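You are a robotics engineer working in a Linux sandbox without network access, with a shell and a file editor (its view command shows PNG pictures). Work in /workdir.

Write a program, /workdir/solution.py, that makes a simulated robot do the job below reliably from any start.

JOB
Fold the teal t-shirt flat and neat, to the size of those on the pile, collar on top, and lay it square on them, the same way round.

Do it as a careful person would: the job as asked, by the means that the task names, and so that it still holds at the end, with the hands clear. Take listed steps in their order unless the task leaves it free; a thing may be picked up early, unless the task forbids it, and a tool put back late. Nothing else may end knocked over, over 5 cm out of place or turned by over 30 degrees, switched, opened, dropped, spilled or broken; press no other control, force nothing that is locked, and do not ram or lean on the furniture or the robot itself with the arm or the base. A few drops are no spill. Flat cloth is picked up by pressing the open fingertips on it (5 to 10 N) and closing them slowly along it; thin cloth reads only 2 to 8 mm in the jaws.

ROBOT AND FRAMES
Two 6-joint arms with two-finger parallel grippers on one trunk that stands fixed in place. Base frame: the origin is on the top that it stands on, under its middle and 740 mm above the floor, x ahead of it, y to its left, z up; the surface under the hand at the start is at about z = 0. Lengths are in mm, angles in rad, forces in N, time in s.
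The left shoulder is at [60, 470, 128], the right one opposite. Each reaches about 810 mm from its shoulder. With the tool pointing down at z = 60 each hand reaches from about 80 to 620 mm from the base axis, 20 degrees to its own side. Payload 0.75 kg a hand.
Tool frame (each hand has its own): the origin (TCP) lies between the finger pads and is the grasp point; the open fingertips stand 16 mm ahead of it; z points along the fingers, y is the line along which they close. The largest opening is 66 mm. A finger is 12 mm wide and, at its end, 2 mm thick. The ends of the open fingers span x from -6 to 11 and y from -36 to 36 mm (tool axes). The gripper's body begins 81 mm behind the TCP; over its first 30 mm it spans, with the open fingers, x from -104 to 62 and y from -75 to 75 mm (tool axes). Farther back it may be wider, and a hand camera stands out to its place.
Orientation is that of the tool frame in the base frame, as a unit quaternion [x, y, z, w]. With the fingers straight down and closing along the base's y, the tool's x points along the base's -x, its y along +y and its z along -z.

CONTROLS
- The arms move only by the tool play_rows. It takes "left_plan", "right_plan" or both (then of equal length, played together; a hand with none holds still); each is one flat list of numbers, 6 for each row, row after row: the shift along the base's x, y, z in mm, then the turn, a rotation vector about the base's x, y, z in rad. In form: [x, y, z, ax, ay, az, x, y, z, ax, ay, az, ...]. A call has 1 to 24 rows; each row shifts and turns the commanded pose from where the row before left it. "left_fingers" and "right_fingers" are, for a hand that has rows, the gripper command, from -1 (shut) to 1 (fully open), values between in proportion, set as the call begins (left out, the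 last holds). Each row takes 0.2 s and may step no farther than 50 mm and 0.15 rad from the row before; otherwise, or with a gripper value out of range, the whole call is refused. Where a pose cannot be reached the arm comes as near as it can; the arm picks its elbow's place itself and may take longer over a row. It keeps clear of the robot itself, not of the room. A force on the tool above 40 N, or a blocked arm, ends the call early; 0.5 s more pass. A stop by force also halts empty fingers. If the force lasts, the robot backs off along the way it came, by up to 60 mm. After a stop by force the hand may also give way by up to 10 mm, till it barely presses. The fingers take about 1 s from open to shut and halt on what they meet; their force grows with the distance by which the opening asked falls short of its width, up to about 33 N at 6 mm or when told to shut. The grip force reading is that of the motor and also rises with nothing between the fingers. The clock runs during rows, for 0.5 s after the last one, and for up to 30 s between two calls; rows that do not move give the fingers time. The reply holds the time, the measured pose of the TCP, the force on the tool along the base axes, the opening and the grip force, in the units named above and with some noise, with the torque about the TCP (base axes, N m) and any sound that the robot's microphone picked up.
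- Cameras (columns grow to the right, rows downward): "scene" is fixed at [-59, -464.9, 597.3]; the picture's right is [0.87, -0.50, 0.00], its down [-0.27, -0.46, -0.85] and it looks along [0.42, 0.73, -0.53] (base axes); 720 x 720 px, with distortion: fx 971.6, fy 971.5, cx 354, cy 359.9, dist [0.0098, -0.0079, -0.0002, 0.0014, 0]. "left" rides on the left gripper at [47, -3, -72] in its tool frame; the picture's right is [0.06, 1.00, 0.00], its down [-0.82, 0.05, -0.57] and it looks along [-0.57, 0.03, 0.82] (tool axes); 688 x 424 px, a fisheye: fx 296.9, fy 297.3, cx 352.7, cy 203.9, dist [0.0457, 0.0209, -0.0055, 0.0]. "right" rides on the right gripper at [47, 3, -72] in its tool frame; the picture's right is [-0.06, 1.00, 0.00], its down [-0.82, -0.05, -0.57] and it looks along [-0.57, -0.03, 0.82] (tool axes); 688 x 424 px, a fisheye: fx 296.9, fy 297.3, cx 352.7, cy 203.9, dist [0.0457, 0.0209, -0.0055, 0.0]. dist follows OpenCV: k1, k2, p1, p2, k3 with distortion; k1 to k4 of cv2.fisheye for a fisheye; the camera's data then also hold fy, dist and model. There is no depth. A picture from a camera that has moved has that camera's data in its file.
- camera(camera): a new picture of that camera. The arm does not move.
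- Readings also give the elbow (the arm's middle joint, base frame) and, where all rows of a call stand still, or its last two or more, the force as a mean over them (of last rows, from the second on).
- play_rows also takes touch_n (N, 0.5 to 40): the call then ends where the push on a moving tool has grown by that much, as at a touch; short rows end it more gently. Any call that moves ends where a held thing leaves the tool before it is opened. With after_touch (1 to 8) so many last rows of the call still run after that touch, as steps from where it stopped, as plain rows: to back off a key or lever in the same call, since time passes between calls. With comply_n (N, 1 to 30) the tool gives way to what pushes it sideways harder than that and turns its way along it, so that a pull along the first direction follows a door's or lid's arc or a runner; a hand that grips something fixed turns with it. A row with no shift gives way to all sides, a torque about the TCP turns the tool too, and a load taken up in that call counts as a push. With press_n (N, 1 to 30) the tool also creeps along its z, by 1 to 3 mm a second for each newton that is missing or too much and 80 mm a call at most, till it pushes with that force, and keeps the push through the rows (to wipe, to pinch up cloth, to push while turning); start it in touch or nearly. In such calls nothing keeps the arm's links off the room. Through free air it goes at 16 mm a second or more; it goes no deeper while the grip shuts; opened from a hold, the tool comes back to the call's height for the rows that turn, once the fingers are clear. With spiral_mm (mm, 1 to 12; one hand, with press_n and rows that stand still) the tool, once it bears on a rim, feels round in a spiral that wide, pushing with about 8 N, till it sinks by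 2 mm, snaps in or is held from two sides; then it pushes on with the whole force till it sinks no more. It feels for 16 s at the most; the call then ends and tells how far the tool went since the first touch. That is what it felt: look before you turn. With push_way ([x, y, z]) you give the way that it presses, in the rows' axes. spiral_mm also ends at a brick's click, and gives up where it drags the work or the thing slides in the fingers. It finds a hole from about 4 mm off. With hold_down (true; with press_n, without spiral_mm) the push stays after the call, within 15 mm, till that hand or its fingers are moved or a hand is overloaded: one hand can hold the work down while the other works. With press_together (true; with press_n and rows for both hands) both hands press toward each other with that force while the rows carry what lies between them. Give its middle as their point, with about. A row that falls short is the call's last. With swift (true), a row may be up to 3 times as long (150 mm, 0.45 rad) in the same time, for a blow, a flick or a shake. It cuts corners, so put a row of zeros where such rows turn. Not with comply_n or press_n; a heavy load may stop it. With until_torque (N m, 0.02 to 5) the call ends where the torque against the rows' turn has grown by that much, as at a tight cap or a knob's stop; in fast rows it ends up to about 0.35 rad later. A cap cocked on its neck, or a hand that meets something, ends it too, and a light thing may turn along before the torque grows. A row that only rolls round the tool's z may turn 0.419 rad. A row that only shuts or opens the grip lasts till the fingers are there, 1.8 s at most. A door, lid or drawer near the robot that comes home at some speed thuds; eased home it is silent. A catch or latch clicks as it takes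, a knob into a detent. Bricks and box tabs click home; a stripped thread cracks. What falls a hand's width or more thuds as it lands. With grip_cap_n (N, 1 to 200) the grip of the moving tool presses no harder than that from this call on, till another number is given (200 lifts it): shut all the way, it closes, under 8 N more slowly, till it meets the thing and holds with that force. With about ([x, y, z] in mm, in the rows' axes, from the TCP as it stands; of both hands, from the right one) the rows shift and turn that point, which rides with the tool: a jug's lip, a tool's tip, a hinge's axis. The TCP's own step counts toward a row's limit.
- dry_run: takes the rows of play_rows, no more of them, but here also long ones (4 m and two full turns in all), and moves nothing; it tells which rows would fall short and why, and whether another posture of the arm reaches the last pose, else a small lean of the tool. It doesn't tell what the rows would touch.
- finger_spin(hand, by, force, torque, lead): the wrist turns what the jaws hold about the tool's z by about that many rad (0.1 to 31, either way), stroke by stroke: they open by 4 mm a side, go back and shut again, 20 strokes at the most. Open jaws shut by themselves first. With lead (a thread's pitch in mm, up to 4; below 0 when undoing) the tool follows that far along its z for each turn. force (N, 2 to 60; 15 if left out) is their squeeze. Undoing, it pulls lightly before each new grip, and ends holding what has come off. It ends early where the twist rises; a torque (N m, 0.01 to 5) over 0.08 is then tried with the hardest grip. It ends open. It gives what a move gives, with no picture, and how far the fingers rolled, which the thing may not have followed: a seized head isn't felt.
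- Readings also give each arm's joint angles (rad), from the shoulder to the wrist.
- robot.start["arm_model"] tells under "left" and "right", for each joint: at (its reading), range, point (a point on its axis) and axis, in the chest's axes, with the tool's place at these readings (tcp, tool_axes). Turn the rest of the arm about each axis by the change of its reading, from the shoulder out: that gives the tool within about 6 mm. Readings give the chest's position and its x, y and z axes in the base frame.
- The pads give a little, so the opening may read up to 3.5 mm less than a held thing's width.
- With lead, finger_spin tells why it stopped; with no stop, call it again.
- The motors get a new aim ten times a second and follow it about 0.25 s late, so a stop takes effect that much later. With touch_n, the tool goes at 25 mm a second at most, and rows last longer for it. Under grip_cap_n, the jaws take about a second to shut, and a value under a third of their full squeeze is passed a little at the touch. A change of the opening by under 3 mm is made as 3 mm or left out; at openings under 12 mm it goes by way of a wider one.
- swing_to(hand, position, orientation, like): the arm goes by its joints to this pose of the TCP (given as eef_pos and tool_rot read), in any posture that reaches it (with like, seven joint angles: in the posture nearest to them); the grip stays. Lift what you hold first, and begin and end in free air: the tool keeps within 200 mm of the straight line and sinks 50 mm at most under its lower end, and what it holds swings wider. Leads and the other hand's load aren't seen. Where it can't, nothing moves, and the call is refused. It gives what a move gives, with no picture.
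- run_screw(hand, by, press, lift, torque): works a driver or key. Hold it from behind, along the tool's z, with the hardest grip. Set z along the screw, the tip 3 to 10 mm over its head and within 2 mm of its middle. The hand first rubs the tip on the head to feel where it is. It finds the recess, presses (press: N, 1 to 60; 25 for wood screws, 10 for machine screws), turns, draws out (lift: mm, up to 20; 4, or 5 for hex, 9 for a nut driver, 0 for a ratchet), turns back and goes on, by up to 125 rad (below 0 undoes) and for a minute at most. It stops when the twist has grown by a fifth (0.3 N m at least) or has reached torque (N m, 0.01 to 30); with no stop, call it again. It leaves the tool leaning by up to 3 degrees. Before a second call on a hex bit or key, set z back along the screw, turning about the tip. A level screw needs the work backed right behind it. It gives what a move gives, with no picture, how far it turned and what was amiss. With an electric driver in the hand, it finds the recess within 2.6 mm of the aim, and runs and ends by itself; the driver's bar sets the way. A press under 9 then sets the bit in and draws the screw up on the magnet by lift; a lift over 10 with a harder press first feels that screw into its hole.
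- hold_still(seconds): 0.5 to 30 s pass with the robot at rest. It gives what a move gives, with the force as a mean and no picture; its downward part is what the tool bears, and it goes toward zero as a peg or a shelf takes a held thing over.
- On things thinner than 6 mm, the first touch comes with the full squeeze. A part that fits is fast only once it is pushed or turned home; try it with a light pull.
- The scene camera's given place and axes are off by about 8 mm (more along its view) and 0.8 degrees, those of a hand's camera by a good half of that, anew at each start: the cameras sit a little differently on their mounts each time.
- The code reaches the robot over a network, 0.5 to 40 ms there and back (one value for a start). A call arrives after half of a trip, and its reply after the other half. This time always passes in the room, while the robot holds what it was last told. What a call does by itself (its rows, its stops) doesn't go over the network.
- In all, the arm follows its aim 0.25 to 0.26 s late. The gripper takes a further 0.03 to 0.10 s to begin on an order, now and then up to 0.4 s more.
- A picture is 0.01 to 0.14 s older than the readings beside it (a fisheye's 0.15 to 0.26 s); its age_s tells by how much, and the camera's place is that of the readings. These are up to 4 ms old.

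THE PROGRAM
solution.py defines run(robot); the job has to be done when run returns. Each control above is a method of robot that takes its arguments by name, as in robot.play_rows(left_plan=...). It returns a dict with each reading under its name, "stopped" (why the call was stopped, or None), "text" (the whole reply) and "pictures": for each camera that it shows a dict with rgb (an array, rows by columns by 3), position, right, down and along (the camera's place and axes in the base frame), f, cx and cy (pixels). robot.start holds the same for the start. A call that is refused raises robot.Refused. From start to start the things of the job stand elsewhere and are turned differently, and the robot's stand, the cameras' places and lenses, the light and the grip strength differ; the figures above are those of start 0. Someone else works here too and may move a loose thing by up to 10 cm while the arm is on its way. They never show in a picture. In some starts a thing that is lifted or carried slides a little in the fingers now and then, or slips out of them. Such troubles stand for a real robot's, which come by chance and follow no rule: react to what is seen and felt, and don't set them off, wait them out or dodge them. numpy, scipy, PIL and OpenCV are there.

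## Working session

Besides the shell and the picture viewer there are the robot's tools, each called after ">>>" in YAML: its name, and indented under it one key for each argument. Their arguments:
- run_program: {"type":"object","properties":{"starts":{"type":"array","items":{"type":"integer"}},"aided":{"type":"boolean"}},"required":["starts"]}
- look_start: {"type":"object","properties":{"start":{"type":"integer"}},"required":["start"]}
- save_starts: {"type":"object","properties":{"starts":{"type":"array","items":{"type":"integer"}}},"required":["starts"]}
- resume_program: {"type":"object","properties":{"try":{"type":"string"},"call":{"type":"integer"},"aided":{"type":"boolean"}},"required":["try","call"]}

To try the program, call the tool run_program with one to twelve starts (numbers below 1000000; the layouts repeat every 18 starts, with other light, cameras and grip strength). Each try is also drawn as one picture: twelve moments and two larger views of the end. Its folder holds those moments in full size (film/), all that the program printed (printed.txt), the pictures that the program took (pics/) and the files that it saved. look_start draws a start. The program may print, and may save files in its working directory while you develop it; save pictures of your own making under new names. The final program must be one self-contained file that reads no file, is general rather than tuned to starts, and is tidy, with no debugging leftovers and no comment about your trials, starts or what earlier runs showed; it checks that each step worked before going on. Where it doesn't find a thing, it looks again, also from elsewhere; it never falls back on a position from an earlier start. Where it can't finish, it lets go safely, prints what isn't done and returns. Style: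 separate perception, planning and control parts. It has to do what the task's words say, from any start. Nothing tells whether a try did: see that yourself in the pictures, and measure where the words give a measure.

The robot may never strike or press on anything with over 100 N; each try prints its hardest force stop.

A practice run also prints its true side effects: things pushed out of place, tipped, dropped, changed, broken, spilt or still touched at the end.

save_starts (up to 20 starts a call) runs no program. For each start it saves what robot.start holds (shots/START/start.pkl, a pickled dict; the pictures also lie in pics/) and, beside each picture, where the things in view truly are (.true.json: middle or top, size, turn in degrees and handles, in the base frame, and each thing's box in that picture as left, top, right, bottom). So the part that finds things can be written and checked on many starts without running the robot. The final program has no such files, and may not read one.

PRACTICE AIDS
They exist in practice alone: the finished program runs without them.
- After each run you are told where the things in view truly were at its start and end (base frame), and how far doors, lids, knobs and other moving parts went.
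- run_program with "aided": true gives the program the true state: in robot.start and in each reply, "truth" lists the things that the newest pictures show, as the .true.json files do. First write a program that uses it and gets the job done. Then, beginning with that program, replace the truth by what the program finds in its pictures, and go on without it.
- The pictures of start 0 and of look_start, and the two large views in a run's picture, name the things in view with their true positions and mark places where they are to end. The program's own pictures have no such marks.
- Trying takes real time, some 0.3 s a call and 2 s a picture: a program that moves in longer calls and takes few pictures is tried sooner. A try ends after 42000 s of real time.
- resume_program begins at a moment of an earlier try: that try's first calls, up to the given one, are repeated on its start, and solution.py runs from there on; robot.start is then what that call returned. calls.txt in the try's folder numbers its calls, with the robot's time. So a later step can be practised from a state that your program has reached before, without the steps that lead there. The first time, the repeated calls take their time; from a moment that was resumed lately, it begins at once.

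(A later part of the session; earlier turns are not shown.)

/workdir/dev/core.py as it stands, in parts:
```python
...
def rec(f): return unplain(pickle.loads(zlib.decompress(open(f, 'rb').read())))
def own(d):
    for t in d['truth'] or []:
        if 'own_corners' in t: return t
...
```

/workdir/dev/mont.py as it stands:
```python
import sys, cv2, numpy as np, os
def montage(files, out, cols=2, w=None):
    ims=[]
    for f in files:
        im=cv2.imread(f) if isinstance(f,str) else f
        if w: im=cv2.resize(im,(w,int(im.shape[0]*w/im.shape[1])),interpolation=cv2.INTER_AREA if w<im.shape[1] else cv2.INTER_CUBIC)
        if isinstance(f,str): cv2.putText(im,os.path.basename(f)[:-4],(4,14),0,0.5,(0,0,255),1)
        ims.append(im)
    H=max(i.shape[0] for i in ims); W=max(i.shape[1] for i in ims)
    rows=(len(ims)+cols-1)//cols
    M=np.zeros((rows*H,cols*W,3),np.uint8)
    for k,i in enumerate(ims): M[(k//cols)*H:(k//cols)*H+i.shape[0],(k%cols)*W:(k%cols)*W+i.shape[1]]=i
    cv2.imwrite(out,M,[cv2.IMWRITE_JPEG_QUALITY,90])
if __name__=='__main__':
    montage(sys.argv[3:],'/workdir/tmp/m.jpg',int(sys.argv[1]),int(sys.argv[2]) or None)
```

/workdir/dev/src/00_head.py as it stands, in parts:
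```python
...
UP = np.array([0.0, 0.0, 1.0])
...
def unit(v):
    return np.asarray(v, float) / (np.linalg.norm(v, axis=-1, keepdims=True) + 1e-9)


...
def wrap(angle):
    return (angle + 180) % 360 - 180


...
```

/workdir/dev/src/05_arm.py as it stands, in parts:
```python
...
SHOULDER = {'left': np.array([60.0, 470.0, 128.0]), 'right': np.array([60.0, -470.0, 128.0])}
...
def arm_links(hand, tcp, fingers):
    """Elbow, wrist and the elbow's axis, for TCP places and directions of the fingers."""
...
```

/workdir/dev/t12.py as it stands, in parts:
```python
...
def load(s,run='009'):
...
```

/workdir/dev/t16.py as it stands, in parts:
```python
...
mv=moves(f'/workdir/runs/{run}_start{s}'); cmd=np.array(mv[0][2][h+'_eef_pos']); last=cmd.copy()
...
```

View /workdir/tmp/m.jpg

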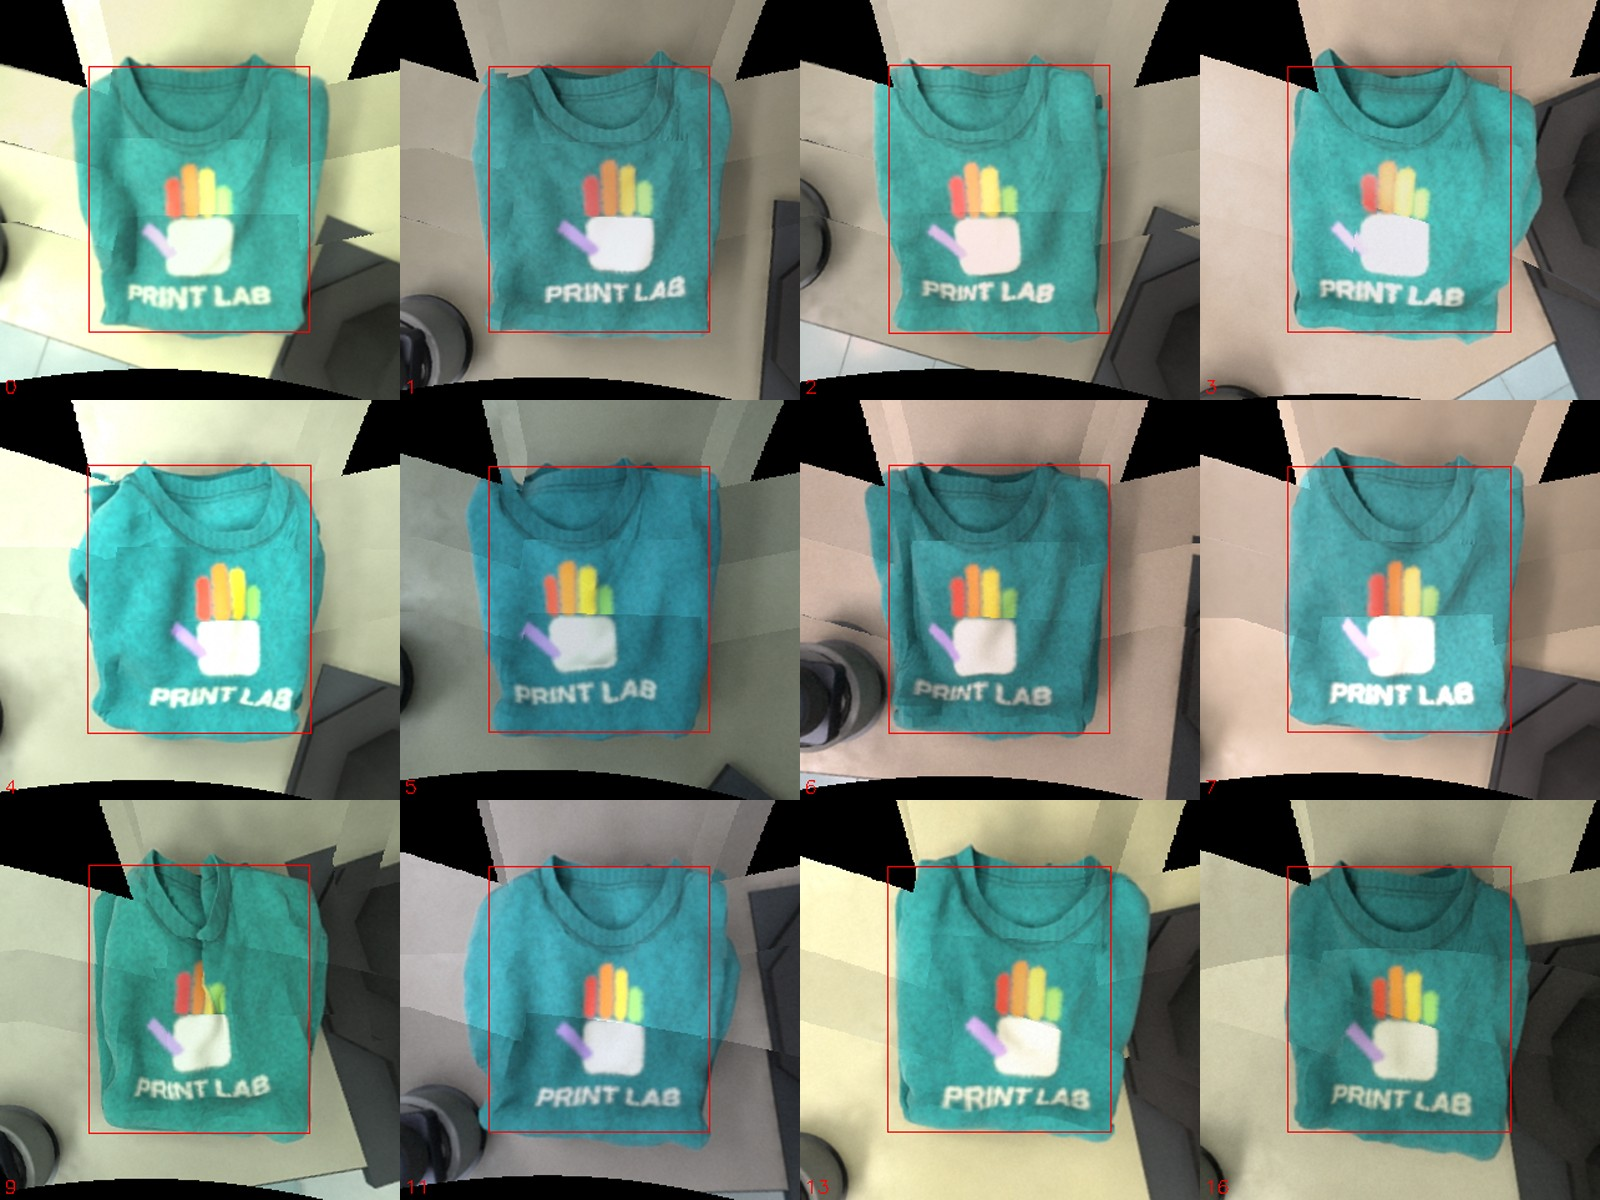

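```bash
cd /workdir/dev && python3 - <<'E'
exec(open('/workdir/dev/core.py').read())
d=rec('/workdir/runs/011_start1/019_Z_pile.pkl')
for t in d['truth']: print(t)
d=rec('/workdir/runs/011_start1/015_K_survey.pkl'); print(own(d))
d=rec('/workdir/runs/011_start1/011_J_survey.pkl'); print(own(d))
E
ls ../runs/011_start1/film; cat ../runs/011_start1/log.txt | cut -c1-260
```

```text
{'name': 'teal t-shirt', 'centre': [147.0, -179.0, 66.0], 'corners': [[61.0, -268.0, 69.0], [261.0, -268.0, 57.0], [240.0, -89.0, 85.0], [54.0, -99.0, 68.0]], 'top_z': 94.0, 'own_corners': [[230.0, -94.0, 77.0], [217.0, -209.0, 65.0], [204.0, -136.0, 77.0], [172.0, -177.0, 67.0]], 'lies_open': 0.27, 'neck': [255.0, -170.0, 57.0]}
{'name': 'folded teal t-shirt', 'centre': [156.0, -180.0, 41.0], 'corners': [[46.0, -258.0, 40.0], [252.0, -268.0, 49.0], [240.0, -81.0, 51.0], [37.0, -119.0, 39.0]], 'top_z': 55.0}
{'name': 'folded teal t-shirt', 'centre': [163.0, -180.0, 22.0], 'corners': [[54.0, -261.0, 23.0], [260.0, -266.0, 28.0], [245.0, -80.0, 31.0], [43.0, -122.0, 21.0]], 'top_z': 34.0}
{'name': 'folded teal t-shirt', 'centre': [157.0, -175.0, 4.0], 'corners': [[46.0, -250.0, 6.0], [248.0, -265.0, 11.0], [242.0, -79.0, 13.0], [41.0, -111.0, 6.0]], 'top_z': 14.0}
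{'name': 'teal t-shirt', 'centre': [320.0, 84.0, 3.0], 'corners': [[100.0, -22.0, -1.0], [523.0, 16.0, 9.0], [503.0, 173.0, 15.0], [88.0, 162.0, -2.0]], 'top_z': 18.0, 'own_corners': [[92.0, 120.0, -3.0], [109.0, 43.0, 5.0], [429.0, 154.0, 4.0], [411.0, 46.0, -3.0]], 'lies_open': 0.51, 'neck': [517.0, 91.0, -3.0]}
{'name': 'teal t-shirt', 'centre': [346.0, 101.0, 0.0], 'corners': [[417.0, -124.0, 2.0], [528.0, 247.0, 4.0], [178.0, 316.0, 9.0], [92.0, 20.0, -3.0]], 'top_z': 25.0, 'own_corners': [[178.0, 316.0, 9.0], [101.0, 22.0, 0.0], [395.0, -84.0, -4.0], [475.0, 246.0, 2.0]], 'lies_open': 0.94, 'neck': [539.0, 46.0, -3.0]}
00_0s.png
01_21s.png
02_36s.png
03_57s.png
04_77s.png
05_102s.png
06_118s.png
07_149s.png
08_172s.png
09_220s.png
10_224s.png
11_246s.png
variant {'half': 85, 'inset': 6, 'open': (46, 56), 'zig': 47, 'press': 7} {'inset': 47, 'open': 66, 'fold': 9, 'pleat': 26, 'press': 9, 'stretch': 2, 'lean': {'left': 44, 'right': 4}}
 first t=13.8 w=20
 pile t=26.0 w=50
0.0 Frame(origin=array([612.2, -32.1]), angle=np.float64(-3.0)) Frame(origin=array([ 160.9, -177.1]), angle=np.float64(5.1733145545007275)) 213.35135350849356 177.9580757550761 46.5792175477541
A survey t=35.9 w=64 open=0.25 top=65.0 own=[[315, 118, -3], [298, 100, -3], [320, 5, -4], [275, 194, -4]] neck=[366.0, 133.0, -3.0]
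A plan t=35.9 w=78 sleeves cost 163 end [array([490., 365.,  35.]), array([490., -85.,  35.])]
A aim t=48.3 w=87 left shift=[-2.  1.] differs=0.014
A aim t=48.3 w=88 right shift=[-2.  3.] differs=0.059
A pressed t=52.5 w=121 | l [271 182   0] e=[ 0.3 -1.2 -2.3] yaw=-170 tilt=[0 0] g=43.0 F=[ 1 -1  5] | r [317  -3   0] e=[0.  1.1 5.9] yaw=190 tilt=[0 1] g=43.0 F=[1 2 2]
A shut t=55.7 w=170 | l [271 182   0] e=[ 0.6 -0.9 -2.9] yaw=-170 tilt=[0 0] g=3.6 F=[0 0 8] | r [317  -3   0] e=[ 0.6  2.4 -1.7] yaw=190 tilt=[1 1] g=2.9 F=[1 1 8]
A lifted t=56.8 w=187 | l [271 182   0] e=[-3.6  6.3 19. ] yaw=-170 tilt=[-1  1] g=3.6 F=[ 0  0 -3] | r [317  -3   0] e=[-3.1 -4.7  6.6] yaw=190 tilt=[-1 -1] g=2.9 F=[ 0  0 -4]
A closeup t=56.8 w=191
A at t=60.9 w=244 | l [220 362 370] e=[ 4.1 -9.5 10.6] yaw=-170 tilt=[  1 -18] g=3.6 F=[ 2 -4  4] | r [220 -82 370] e=[ 5.7 15.9 10.8] yaw=191 tilt=[ 9 17] g=2.9 F=[ 4 11  7]
A at t=65.4 w=298 | l [490 362  35] e=[-10.8  -7.   -2.9] yaw=-171 tilt=[-1  0] g=3.4 F=[-7 -1  1] | r [490 -82  35] e=[-12.2  -2.1   4.4] yaw=190 tilt=[-1  8] g=2.9 F=[-4  0  0]
A at t=66.4 w=311 | l [490 362  35] e=[ 2.  -0.7 -0.9] yaw=-170 tilt=[0 0] g=3.4 F=[-7 -1 -1] | r [490 -82  35] e=[-2.2  1.1 -0.4] yaw=190 tilt=[0 9] g=2.9 F=[-10  -5  -1]
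B survey t=86.2 w=353 open=0.71 top=25.0 own=[[243, 281, -3], [265, -14, -3], [517, -96, -4], [518, 365, 7]] neck=[473.0, 129.0, -3.0]
B plan t=86.2 w=358 hem cost 717 end [array([177., 307.,   7.]), array([102.,  28.,   7.])]
B aim t=97.6 w=366 left shift=[-1.  0.] differs=0.006
B aim t=97.6 w=367 right shift=[-1.  2.] differs=0.006
B pressed t=101.8 w=385 | l [244 276  -3] e=[-0.4 -1.3 -0. ] yaw=-132 tilt=[0 0] g=32.8 F=[ 0 -1  4] | r [262 -12  -3] e=[-1.5 -0.3 -0.4] yaw=138 tilt=[0 0] g=33.4 F=[0 1 3]
B shut t=104.5 w=416 | l [244 276  -3] e=[-0.1 -2.  -0.7] yaw=-132 tilt=[0 0] g=2.1 F=[1 1 8] | r [262 -12  -3] e=[-0.5  1.9 -1.3] yaw=139 tilt=[0 1] g=2.1 F=[0 0 9]
B lifted t=105.7 w=433 | l [244 276  -3] e=[-4.7  2.3 26.5] yaw=-132 tilt=[-1  1] g=1.9 F=[ 1 -1 -5] | r [262 -12  -3] e=[-4.2 -6.6 11.8] yaw=138 tilt=[-1 -2] g=2.1 F=[ 1  2 -4]
B closeup t=105.7 w=437
B at t=110.9 w=495 | l [586 195 437] e=[ 4.4 -5.6  1.1] yaw=-150 tilt=[ 55 -25] g=1.7 F=[-1  0  0] | r [513 -80 437] e=[ 6.   8.8 15.2] yaw=120 tilt=[41 49] g=2.1 F=[-2 -1  1]
B at t=117.8 w=556 | l [190 301  32] e=[-0.8  0.1  7.6] yaw=-150 tilt=[30  8] g=1.7 F=[-1  0  2] | r [117  26  32] e=[-3.4 -6.5 -0.2] yaw=120 tilt=[-2 -8] g=2.1 F=[-1 -9 -1]
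   !! B 119.0 left hand out of reach, approa row 3 (row 3: the arm would meet the robot's body; short by 8.0 mm and 0.035 rad)
B at t=119.0 w=566 | l [176 305   7] e=[3.5 1.1 9.6] yaw=-150 tilt=[35  3] g=1.7 F=[2 0 3] | r [102  30   7] e=[ 1.5 -0.5  1.9] yaw=120 tilt=[-10 -15] g=2.1 F=[ -2 -12   0]
   !! B 119.7 left hand out of reach, approa row 1 (row 1: the arm would meet the robot's body; short by 7.0 mm and 0.035 rad)
B at t=119.7 w=574 | l [176 305   7] e=[3.7 1.1 8.6] yaw=-150 tilt=[35  3] g=1.7 F=[0 0 3] | r [102  30   7] e=[-0.1  0.3 -0.5] yaw=120 tilt=[-11 -16] g=2.1 F=[ -1 -12   0]
   !! B 122.6 left hand out of reach, approa row 1 (row 1: the arm would meet the robot's body; short by 18.0 mm and 0.0 rad)
J survey t=137.5 w=619 open=0.94 top=25.0 own=[[178, 316, 9], [101, 22, 0], [395, -84, -4], [475, 246, 2]] neck=[539.0, 46.0, -3.0]
J plan t=137.5 w=625 sides cost 708 end [array([523.,  48.,  11.]), array([108.,  12.,  11.])]
J aim t=151.6 w=634 left shift=[0. 3.] differs=0.008
J aim t=151.6 w=635 right shift=[1. 0.] differs=0.007
J pressed t=155.9 w=660 | l [504 -17  -5] e=[ 2.2 -2.5  1.4] yaw=-197 tilt=[27 -9] g=46.0 F=[ 4 -5  6] | r [119  92  -5] e=[0.5 2.4 0.6] yaw=-16 tilt=[0 0] g=56.3 F=[ 2  7 13]
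J shut t=162.4 w=766 | l [504 -17  -5] e=[ 7.  -0.4  0.8] yaw=-196 tilt=[27 -9] g=4.6 F=[ 7 -7 11] | r [119  92  -5] e=[0.6 2.5 0.6] yaw=-16 tilt=[0 1] g=3.8 F=[-1  0  8]
J lifted t=163.7 w=783 | l [504 -17  -5] e=[-0.   3.9  8.6] yaw=-196 tilt=[26 -7] g=4.2 F=[-2  3 -3] | r [119  92  -5] e=[ 0.2 -4.7 11.4] yaw=-16 tilt=[-1 -2] g=3.8 F=[ 0 -2 -3]
J closeup t=163.7 w=786
J at t=168.1 w=836 | l [528  12 357] e=[  0.7 -10.4  15.8] yaw=-175 tilt=[ 49 -32] g=2.9 F=[-9  8 -5] | r [109 -24 357] e=[ 3.8  9.  15.7] yaw=4 tilt=[ 0 17] g=3.6 F=[ -1  -9 -10]
J at t=169.7 w=855 | l [527  20 321] e=[  0.2  -6.3 -13.2] yaw=-175 tilt=[ 39 -32] g=2.9 F=[  9 -12   5] | r [108 -16 321] e=[ 3.1  3.1 -6.8] yaw=5 tilt=[ 0 15] g=3.6 F=[ 3 10  6]
J at t=172.4 w=885 | l [514 177 175] e=[-2.3  5.7 17.8] yaw=-175 tilt=[ 9 -1] g=2.9 F=[-7  4 -3] | r [ 95 140 175] e=[ 4.6 -9.2  2.3] yaw=5 tilt=[ 0 24] g=3.6 F=[  0 -10  -3]
J at t=175.2 w=916 | l [523  70  35] e=[-4.7  3.3 -3. ] yaw=-175 tilt=[13 -2] g=2.9 F=[-11   8   0] | r [104  33  35] e=[-5.2  1.3 -2. ] yaw=5 tilt=[-2 29] g=3.6 F=[ 3  8 -2]
J at t=176.5 w=931 | l [525  48  11] e=[ 0.5 -1.7  0.1] yaw=-175 tilt=[22 -2] g=2.9 F=[-6  5  1] | r [106  12  11] e=[-0.5 -1.8  6.8] yaw=5 tilt=[-11  23] g=3.6 F=[ 1 -5  1]
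J at t=177.5 w=942 | l [525  48  11] e=[-0.2 -0.5 -3.5] yaw=-175 tilt=[22 -2] g=2.9 F=[ 3 -4  2] | r [106  12  11] e=[-0.3 -1.5  1.5] yaw=5 tilt=[-11  22] g=3.6 F=[ 1 -5  1]
K survey t=196.6 w=983 open=0.51 top=18.0 own=[[92, 120, -3], [109, 43, 5], [429, 154, 4], [411, 46, -3]] neck=[517.0, 91.0, -3.0]
K plan t=196.6 w=987 stack cost 143 end [array([  77., -141.,   67.]), array([  84., -227.,   67.])]
K aim t=206.2 w=995 left shift=[11. -2.] differs=0.045
K aim t=206.2 w=996 right shift=[2. 0.] differs=0.020
K pressed t=210.6 w=1036 | l [309 124  -6] e=[ 2.8 -3.4  8.8] yaw=-84 tilt=[  5 -43] g=65.9 F=[-4  4 11] | r [309  43  -6] e=[0.6 2.  1.6] yaw=-84 tilt=[0 4] g=65.9 F=[ 1  3 12]
K shut t=213.7 w=1097 | l [309 124  -6] e=[ 5.4 -5.9  8.9] yaw=-84 tilt=[  6 -43] g=6.7 F=[-3  2 12] | r [309  43  -6] e=[-0.1  3.4  1.6] yaw=-84 tilt=[0 4] g=6.7 F=[-2 -3 11]
K lifted t=214.9 w=1120 | l [309 124  -6] e=[-2.1  0.7 25. ] yaw=-84 tilt=[  4 -41] g=6.5 F=[ 0 -1 -4] | r [309  43  -6] e=[-1.8 -4.1 12.4] yaw=-84 tilt=[-1  2] g=6.3 F=[-1 -2 -2]
K closeup t=214.9 w=1123
K at t=221.1 w=1210 | l [ 297 -127  285] e=[ 6.8 -3.   1.5] yaw=-85 tilt=[  5 -44] g=6.5 F=[-6 11 -6] | r [ 303 -202  285] e=[ 6.4  7.1 13.6] yaw=-85 tilt=[0 5] g=6.3 F=[6 6 4]
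K at t=222.9 w=1239 | l [ 289 -127  258] e=[  0.6  -5.5 -12.6] yaw=-85 tilt=[  3 -43] g=6.5 F=[  5 -12   2] | r [ 295 -203  258] e=[-1.3 -1.  -0.5] yaw=-85 tilt=[0 4] g=6.3 F=[6 4 3]
K scene top=285.0 own=[[279, -118, 55], [268, -210, 84], [300, -140, 118], [264, -181, 132]] neck=[314.0, -178.0, 70.0]
K at t=224.5 w=1272 | l [ 244 -131  218] e=[1.2 1.1 0.3] yaw=-85 tilt=[  4 -44] g=6.5 F=[  4 -11   2] | r [ 251 -207  218] e=[-1.5 -0.5  3.8] yaw=-85 tilt=[0 4] g=6.3 F=[4 5 3]
K scene top=249.0 own=[[276, -102, 55], [233, -210, 61], [256, -139, 83], [224, -178, 104]] neck=[279.0, -170.0, 41.0]
K at t=227.5 w=1343 | l [ 109 -144   95] e=[-1.7  4.5 18.7] yaw=-85 tilt=[  5 -45] g=6.5 F=[ 0 -1  2] | r [ 116 -219   95] e=[-0.3 -0.2  6.2] yaw=-85 tilt=[-8 -3] g=6.3 F=[0 1 2]
K at t=229.3 w=1407 | l [  77 -146   67] e=[-0.1  3.9 -1.6] yaw=-85 tilt=[-12 -44] g=6.5 F=[-1  7  2] | r [  84 -222   67] e=[ 2.  -0.8 -1. ] yaw=-85 tilt=[-8 -4] g=6.3 F=[0 0 2]
Z pile t=242.9 w=1472
final [ 1.1 -0.1] -1.0420785129060945 217.99834977046442 196.56997006295822
Z scene top=94.0 own=[[230, -94, 77], [217, -209, 65], [204, -136, 77], [172, -177, 67]] neck=[255.0, -170.0, 57.0]
```

View /workdir/runs/011_start1/film.png

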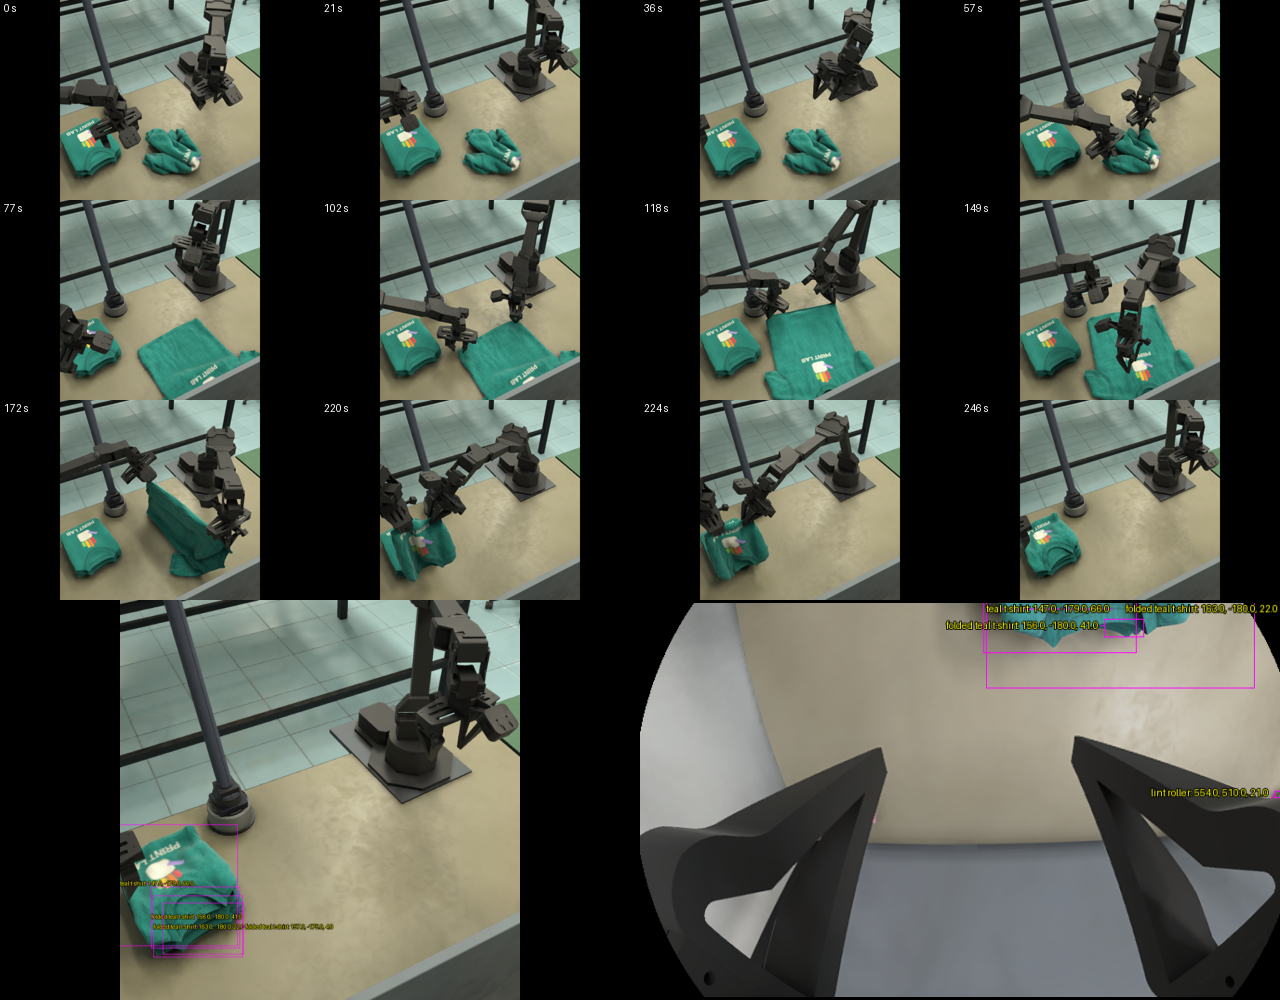

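```bash
cd /workdir/dev && cat t16.py; grep -n "def ik" -A25 lib0.py; cat > t20.py <<'E'
exec(open('/workdir/dev/core.py').read())
def moves(run,s):
    out=[]
    with open(f'/workdir/runs/{run}_start{s}/moves.pkl','rb') as f:
        while True:
            try: out.append(pickle.load(f))
            except EOFError: return out
def joints(hand,tcp,tool):
    x,y,z=tool.as_matrix().T
    elbow,wrist,hinge=arm_links(hand,tcp,z)
    reach,upper,fore=wrist-SHOULDER[hand],unit(elbow-SHOULDER[hand]),unit(wrist-elbow)
    return np.array([math.atan2(reach[1],reach[0]),math.atan2(upper@np.cross(hinge,UP),upper[2]),math.acos(upper@fore),math.atan2(hinge@z,np.cross(hinge,fore)@z),math.acos(fore@z),math.atan2(fore@y,-fore@x)])
if __name__=='__main__':
    run,s,h=sys.argv[1:4]; M=moves(run,s)
    p=np.array(M[0][2][h+'_eef_pos']); R=Rot.from_quat(M[0][2][h+'_tool_rot'])
    for st,k,r in M[1:]:
        if h+'_plan' not in k: continue
        rows=np.reshape(k[h+'_plan'],(-1,6)); qs=[joints(h,p,R)]
        for v in rows: p=p+v[:3]; R=Rot.from_rotvec(v[3:])*R; qs.append(joints(h,p,R))
        pm=np.array(r[h+'_eef_pos']); Rm=Rot.from_quat(r[h+'_tool_rot'])
        dq=np.diff(np.unwrap(qs,axis=0),axis=0); mv=[d for d in dq if abs(d).max()>1e-5]
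        last=np.degrees(np.sum(mv[-2:],0)) if mv else np.zeros(6)
        short=any('reach' in a and h in a for a in r)
        print(st,r['t'],len(rows),'P' if 'press_n' in k else ' ','S' if short else ' ','e',pm-p,'eq',wrap(np.degrees(joints(h,pm,Rm)-qs[-1])),'last',last)
        if 'press_n' in k or short: p,R=pm,Rm
E
python3 t20.py 011 1 left
```

```text
exec(open('/workdir/dev/t12.py').read().split("def twists")[0])
run,s,st,h=sys.argv[1:5]
mv=moves(f'/workdir/runs/{run}_start{s}'); cmd=np.array(mv[0][2][h+'_eef_pos']); last=cmd.copy()
for stage,k,r in mv[1:]:
    p=np.array(r[h+'_eef_pos'])
    if h+'_plan' in k:
        rows=np.reshape(k[h+'_plan'],(-1,6)); d=rows[:,:3].sum(0); cmd=cmd+d
        if stage==st: print(r['t'],len(rows),'press' if 'press_n' in k else '','asked',d,'got-asked',p-last-d,'meas-cmd',p-cmd,[ (a[:22],str(b)[:60]) for a,b in r.items() if 'reach' in a or 'short' in a])
    last=p
17:def ik(h, p, R):
18-    """heading, upper arm angle, elbow, forearm roll, wrist pitch, wrist roll, stretch"""
19-    M = R.as_matrix()
20-    w = np.array(p, float) - L3 * M[:, 2] - SH[h]
21-    d = np.linalg.norm(w)
22-    head = math.atan2(w[1], w[0])
23-    r = math.hypot(w[0], w[1])
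24-    dd = min(d, L1 + L2 - 1e-3)
25-    a1 = math.atan2(r, w[2]) - math.acos(np.clip((L1**2 + dd**2 - L2**2) / (2 * L1 * dd), -1, 1))
26-    a2 = math.atan2(r - L1 * math.sin(a1), w[2] - L1 * math.cos(a1))
27-    F = Rot.from_euler('ZY', [head, a2])
28-    q4, q5, q6 = (F.inv() * R).as_euler('ZYZ')
29-    return np.array([head, a1, a2 - a1, q4, q5, q6, d])
30-
31-def outward(h, p):
32-    return math.degrees(math.atan2(p[1] - SH[h][1], p[0] - SH[h][0]))
33-
34-def auto(h, p, yaw=0.0, lean=0, dmax=585):
35-    """least outward lean that reaches p"""
36-    for l in np.arange(lean, 100, 1.0):
37-        R = orient(yaw, l, outward(h, p))
38-        q = ik(h, p, R)
39-        if q[6] < dmax and q[4] < 2.1:
40-            return np.array(p, float), R
41-    print('unreachable', h, p)
42-    return np.array(p, float), orient(yaw, 60, outward(h, p))
 3.9 14     e [ 1.  -1.7  0.7] eq [-0.2  0.4 -0.6  0.5  0.2 -0. ] last [-8.   1.2 -7.5  0.1  6.  -8. ]
 7.2 11     e [ 2.7  0.9 -0.6] eq [ 0.3  0.3 -0.4  0.2  0.1  0.1] last [  6.7   8.5 -11.2  -2.6   1.1   5.4]
 10.4 11     e [1.1 0.5 2.6] eq [-0.1  0.2 -0.7  0.5  0.7 -0.2] last [-7.5  4.3 -0.   1.3 -1.9 -0.4]
 13.8 11     e [ 6.2 -4.   2.5] eq [ 0.6  1.3 -1.7 -0.1  0.3  0.3] last [10.3 -9.3  7.   1.   6.5 15.3]
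 21.4 11     e [ 0.6 -2.1  2.3] eq [-0.3  0.5 -0.9 -0.   0.7  0.1] last [ 6.3 -0.   1.2 -0.2 -5.2 -4.9]
 23.7 7     e [-1.   1.4  2.1] eq [ 0.2 -0.2 -0.2 -0.1  0.5  0.4] last [ 0.4  0.7 -0.7 -0.1 -0.6 -0.2]
 26.0 7     e [-0.8  2.5  0.3] eq [ 0.5 -0.3  0.2 -0.2  0.1  0.6] last [-0.5  0.7 -0.7  0.1  0.2 -0.4]
A 29.5 11     e [0.5 0.3 1.7] eq [-0.3  0.2 -0.7  0.7  0.5 -0.3] last [-11.8   7.1 -14.2  -3.4   3.9 -13.9]
A 32.8 11     e [-1.1 -1.8 -1.5] eq [-0.4 -0.1  0.4 -0.  -0.3 -0.5] last [11.1  0.9 -0.9  0.8 -0.4 11.6]
A 35.9 11     e [ 1.5 -2.4 -1.8] eq [-0.4  0.9 -1.2  0.7  0.5 -0.8] last [-1.   8.9 -8.8 -5.1 -6.2 -1.4]
A 45.4 24     e [ 3.4 -0.2 -2.9] eq [ 0.8  1.7 -1.6 -0.9  1.8  0.6] last [-1.1 -0.5  3.   1.6 -1.1 10.2]
A 48.3 12     e [1.8 0.1 6.5] eq [ 0.5  0.4 -2.  -0.4  2.9  0.4] last [-0.   2.5  3.5  0.  -6.  -0.1]
A 49.8 4     e [0.8 0.6 6.8] eq [ 0.4 -0.1 -1.5 -0.5  2.9  0.5] last [-0.2  1.9  2.5  0.  -5.4 -0.3]
A 51.0 3     e [0.5 0.  5.3] eq [ 0.3  0.  -1.4 -0.5  2.5  0.6] last [ 0.   1.2  0.4  0.  -1.6  0. ]
A 52.5 5 P   e [ 1.1 -0.6 -5.5] eq [ 0.3  1.3 -0.7 -0.5  0.3  0.6] last [0. 0. 0. 0. 0. 0.]
A 55.7 6 P   e [ 0.3  0.3 -0.6] eq [ 0.1  0.1  0.1 -0.  -0.1  0.2] last [0. 0. 0. 0. 0. 0.]
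A 56.8 3     e [ -3.7   6.7 -13.2] eq [ 0.2  1.5  0.9 -0.2 -0.2  0.4] last [-0.  -2.  -1.3 -0.   3.2  0. ]
A 60.9 17     e [ 0.1 -2.5 -2.7] eq [-0.7  0.3  0.4 -0.  -0.1 -0.1] last [ 5.8 -5.6  4.7 -3.7  0.9  3.6]
A 65.4 19     e [-10.5  -9.4  -5.6] eq [-1.3 -0.1  1.3 -0.5  0.1 -0.2] last [ 0.6  4.7 -3.8 -0.  -0.9  0.7]
A 66.4 2     e [-8.5 -9.9 -6.6] eq [-1.1  0.1  1.1 -0.9 -0.2  0.3] last [ 1.   0.9 -2.1  0.4  0.6  0.3]
A 68.7 1     e [ -9.8 -16.3  -6.5] eq [-2.   0.1  1.1 -0.7 -0.2  0.3] last [0. 0. 0. 0. 0. 0.]
A 70.4 5     e [ -3.6  -0.2 -18.1] eq [-0.1  1.8  0.8 -0.1 -0.2  0. ] last [ 0.  -1.  -2.5 -0.   3.4  0. ]
B 76.5 24     e [  1.5   0.8 -10.1] eq [ 0.2  0.5  1.5  0.2 -0.3  0.1] last [ -4.1  -0.1  -2.9  -1.5   2.5 -16.2]
B 79.5 12     e [-0.8 -1.  -5.8] eq [-0.4 -0.1  1.3  0.4 -0.5 -0.4] last [ -4.4   1.9  -5.5  -1.3   1.9 -16.9]
B 82.9 12     e [-2.5  0.2 -5.6] eq [-0.3 -0.4  1.5  0.1 -0.3 -0.3] last [ 7.9  3.  -3.1  5.3  2.3 10.1]
B 86.2 11     e [-0.7  2.  -8.5] eq [ 0.1 -0.2  1.7  0.2 -0.1 -0.1] last [-1.1  9.  -8.6 -5.1 -6.5 -1.5]
B 96.6 24     e [-0.9  1.  -0. ] eq [ 0.2 -0.2  0.3 -0.3 -0.  -0.1] last [-0.   3.   3.9 -0.1 -6.9  0.1]
B 97.6 2     e [-0.9  1.  -0.1] eq [ 0.2 -0.2  0.3 -0.3 -0.  -0.1] last [0. 0. 0. 0. 0. 0.]
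B 99.1 4     e [-0.8  0.8  0.1] eq [ 0.  -0.1  0.1 -0.1  0.2 -0. ] last [-0.7  2.5  2.5  0.7 -5.6 -1.2]
B 100.2 3     e [-1.8 -0.6  0.2] eq [-0.3 -0.2  0.2 -0.1 -0.1 -0.2] last [ 0.1  1.3  0.7 -0.1 -2.2 -0. ]
B 101.8 5 P   e [-1.4 -0.6 -9.9] eq [-0.3  1.4  1.   0.  -2.6 -0.3] last [0. 0. 0. 0. 0. 0.]
B 104.5 6 P   e [ 0.3 -0.7 -0.7] eq [-0.   0.2 -0.  -0.1 -0.3  0. ] last [0. 0. 0. 0. 0. 0.]
B 105.7 3     e [-4.1  4.1 -7.8] eq [-0.   1.1  0.6 -0.1 -0.   0.2] last [-0.  -2.5 -1.4 -0.   4.   0. ]
B 110.9 23     e [ 0.4 -1.3 -6.7] eq [-0.2  0.6 -0.4  0.1  1.2 -0.2] last [ 1.5  2.4  0.3 -2.2 -6.4  0.9]
B 116.3 24     e [-2.3 -1.   0.1] eq [-0.2  0.6 -0.7 -0.9  1.1  0.2] last [-14.8  -3.9  13.6  14.2  -8.7 -23.5]
B 117.8 3     e [-0.6 -1.1  0.8] eq [ 0.1  0.1 -0.4 -0.6  0.3  0.4] last [ -9.9   3.3   4.3   7.   -0.1 -16.2]
B 119.0 4   S e [ 3.8 -0.6 10.9] eq [ 3.8 -2.8 -2.5 -5.9  1.9 10.3] last [ -4.2   2.6   2.8   5.6  -1.9 -10.9]
B 119.7 2   S e [4.5 0.5 9.1] eq [ 3.5 -2.3 -2.2 -5.   1.7  9.1] last [-3.6  2.7  2.1  5.1 -1.8 -9.5]
B 121.7 1     e [-0.2  0.5 -0.3] eq [-0.4 -0.1  0.3  0.5 -0.1 -0.8] last [0. 0. 0. 0. 0. 0.]
B 122.6 5   S e [ 24.   -5.1 -64.5] eq [ 10.7  -1.4  12.5  11.  -30.1  -7.6] last [-2.2  2.5 -4.2 -1.6  8.   1.2]
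J 128.7 24     e [-0.7 -0.3 -4.5] eq [-0.3  0.3  0.6  0.2 -0.1  0.3] last [  2.    1.4  -5.6  -4.5   1.7 -11.7]
J 131.0 9     e [-0.1 -1.5 -4.3] eq [-0.2  0.5  0.3  0.1  0.2  0.4] last [  1.9   2.1  -5.9  -5.2   1.7 -13.1]
J 134.3 11     e [-1.9 -1.6 -6.7] eq [-0.6  0.1  1.2  0.2 -0.1 -0.4] last [11.3  1.  -1.4  0.7 -0.4 11.4]
J 137.5 11     e [ 2.4  1.3 -9.8] eq [0.2 0.4 1.1 0.2 0.  0.4] last [-1.1  8.8 -8.4 -5.1 -6.6 -1.2]
J 148.6 24     e [ 1.8  1.8 -8.8] eq [ 0.2  0.7  0.2  0.1  0.  -0. ] last [-0.3  0.4  2.6  1.2 -4.6 12.1]
J 151.6 12     e [ -2.5   1.7 -10.7] eq [-0.1  0.7  0.5  0.1  0.1 -0.3] last [-0.4  1.8 -0.7  1.3  0.4  5.1]
J 153.1 4     e [ -1.6   1.1 -11.3] eq [-0.1  1.8 -1.9 -0.1  1.8  0.4] last [ 1.3  3.5 -3.6 -0.7 -1.5  1.2]
J 154.3 3     e [ -1.7   0.  -14.8] eq [-0.1  2.  -1.6 -0.4  1.1  0.5] last [-0.  -0.   1.8  0.4 -2.  -0.8]
J 155.9 5 P   e [  0.4  -1.2 -20. ] eq [-0.   2.  -0.2  0.3 -1.2  0. ] last [0. 0. 0. 0. 0. 0.]
J 162.4 6 P   e [ 4.6  2.1 -0.7] eq [ 0.4 -0.3  1.   0.6 -1.6 -0.6] last [0. 0. 0. 0. 0. 0.]
J 163.7 3     e [ -6.5   3.7 -27. ] eq [-0.3  1.9  0.9  0.   0.3 -0.6] last [-0.  -0.9 -1.7 -0.5  2.4  1. ]
J 168.1 19     e [ -6.   -6.5 -11.3] eq [-0.9  0.8 -0.3  0.1  1.6  0.1] last [ 0.   1.   0.2 -3.  -4.8 -1.2]
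J 169.7 5     e [ -5.6 -12.9 -24.3] eq [-1.1  2.  -0.1 -0.2  1.  -0.3] last [ 0.9 -1.   3.2 -2.3 -0.7  0.9]
J 172.4 11     e [-8.2 -6.9 -6.6] eq [-0.9  0.4  0.4 -0.5  0.8 -0.6] last [1.  1.2 0.  0.7 3.1 1.2]
J 175.2 11     e [-12.7  -3.7  -9.5] eq [-0.8  0.4  0.6 -0.9  1.2  0.2] last [-1.4  2.3 -1.2  1.3 -2.2 -1.8]
J 176.5 4     e [-12.3  -5.4  -9.5] eq [-1.   0.5  0.3 -0.8  0.9  0.1] last [-1.1  0.6  1.   2.9 -3.2 -2.8]
J 177.5 2     e [-12.5  -5.8 -13. ] eq [-1.   0.5  1.2 -0.6 -0.2 -0.2] last [ 0.1  0.1 -0.2 -0.3  0.7  0.4]
J 179.2 1     e [-13.4  -6.8 -13.5] eq [-1.1  0.6  1.1 -0.7 -0.1 -0. ] last [0. 0. 0. 0. 0. 0.]
J 180.9 5     e [ -4.    2.2 -33.5] eq [-0.   2.5  1.  -0.3 -0.2 -0.5] last [-0.2 -1.  -1.7 -0.2  2.7  0.5]
K 187.1 24     e [ -0.8  -8.  -14.3] eq [-0.9  1.4  1.   0.6 -0.7 -0.6] last [ -1.4  -2.1  -0.4  -2.7   3.2 -14.2]
K 189.8 11     e [-0.7 -7.3 -9.3] eq [-0.8  1.4  0.3  0.5 -0.1 -0.9] last [ -1.9  -1.6  -1.2  -3.4   2.2 -15.9]
K 193.3 12     e [-3.6 -2.  -3.2] eq [-0.8 -0.2  0.9  0.2 -0.1 -1.1] last [ 8.8  1.9 -0.9  4.7  0.7 11.2]
K 196.6 11     e [-2.8 -0.7 -5.2] eq [-0.7  0.1  0.5  1.1  0.4 -1.1] last [-1.4  9.3 -8.7 -4.9 -6.4 -1.6]
K 206.2 22     e [-5.6 -3.1 -0.2] eq [-1.1 -0.4  0.7 -1.4 -0.8  0.4] last [ -0.    6.1   3.  -11.   -4.1  13.7]
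K 207.9 5     e [-8.3  1.2 -4.9] eq [-0.7 -0.1  1.3 -1.7 -0.4  1.1] last [-1.6  3.1 -2.4 -1.7 -1.7  0.4]
K 209.1 3     e [-8.4  1.6 -4.1] eq [-0.7 -0.2  1.4 -1.6 -0.4  0.7] last [-0.2  1.4 -0.  -3.3 -0.5  3.6]
K 210.6 5 P   e [-5.8 -2.1 -6.3] eq [-0.8  0.8  1.2 -5.8 -0.4  4.8] last [0. 0. 0. 0. 0. 0.]
K 213.7 6 P   e [ 2.4 -2.4  0. ] eq [-0.1  0.4 -0.2 -1.9 -0.1  2.4] last [0. 0. 0. 0. 0. 0.]
K 214.9 3     e [ -7.    6.2 -18.4] eq [-0.1  1.8  0.9  0.7 -0.2 -0.2] last [-0.  -2.8 -0.7  6.5  0.7 -7.3]
K 220.4 24     e [  0.    3.2 -17.1] eq [ 0.2 -0.5  3.2 -0.4 -0.2  0.8] last [ -3.6   9.1 -16.3   3.6   5.9  -5.9]
K 221.1 1     e [ -0.4   3.2 -17. ] eq [ 0.2 -1.   4.1 -0.3 -0.8  0.9] last [-0.6  2.4 -4.4  0.6  1.8 -1.1]
K 222.9 5     e [  0.3  -2.6 -29.4] eq [-0.   2.1  0.7 -0.2  0.7  0.3] last [-0.3 -1.1  3.3 -0.2 -2.   0.3]
K 224.5 5     e [  1.5  -1.4 -29.1] eq [ 0.3  2.2  0.5 -0.6  0.7  0.8] last [-1.3 -1.4  3.6  0.7 -2.8 -0.8]
K 227.5 11     e [ -0.5   3.4 -10.7] eq [ 0.1  0.5  0.6 -1.3  0.4  1.3] last [-1.5  1.   1.4  3.2 -2.3 -4.1]
K 229.3 6     e [ -0.6   7.3 -12.3] eq [ 0.2  0.2  1.4 -0.8  0.5  1.5] last [ 0.6  1.5 -0.3 -8.2  1.3  6.9]
K 230.7 1     e [ -1.4   7.2 -12.1] eq [ 0.2  0.3  1.3 -1.   0.6  1.7] last [0. 0. 0. 0. 0. 0.]
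K 232.9 5     e [ -3.3   2.3 -25.7] eq [-0.   2.2  0.4 -1.   0.8  1.2] last [ 0.3 -2.3  0.3  1.6  1.9 -1.7]
Z 238.2 20     e [ -1.3   0.4 -11.9] eq [ 0.8  0.5  1.8 -1.2 -0.4  0.8] last [ 9.4  0.2 -3.8  5.5  6.1 -0.9]
Z 240.6 7     e [ 0.2  0.6 -9.8] eq [ 0.6  0.8  1.2 -0.7 -0.2  0.7] last [ 0.8 -0.8  3.4 -0.9 -2.3 -0.1]
Z 242.9 7     e [-0.4  0.9 -9.7] eq [ 0.5  0.6  1.3 -0.5 -0.3  0.4] last [ 0.1 -0.1  0.5 -0.5 -0.2  0.2]
Z 246.1 9     e [-1.   1.  -9.7] eq [ 0.6  0.5  1.4 -0.7 -0.3  0.3] last [ 0.1  0.1 -0.1 -0.1  0.   0.1]
```

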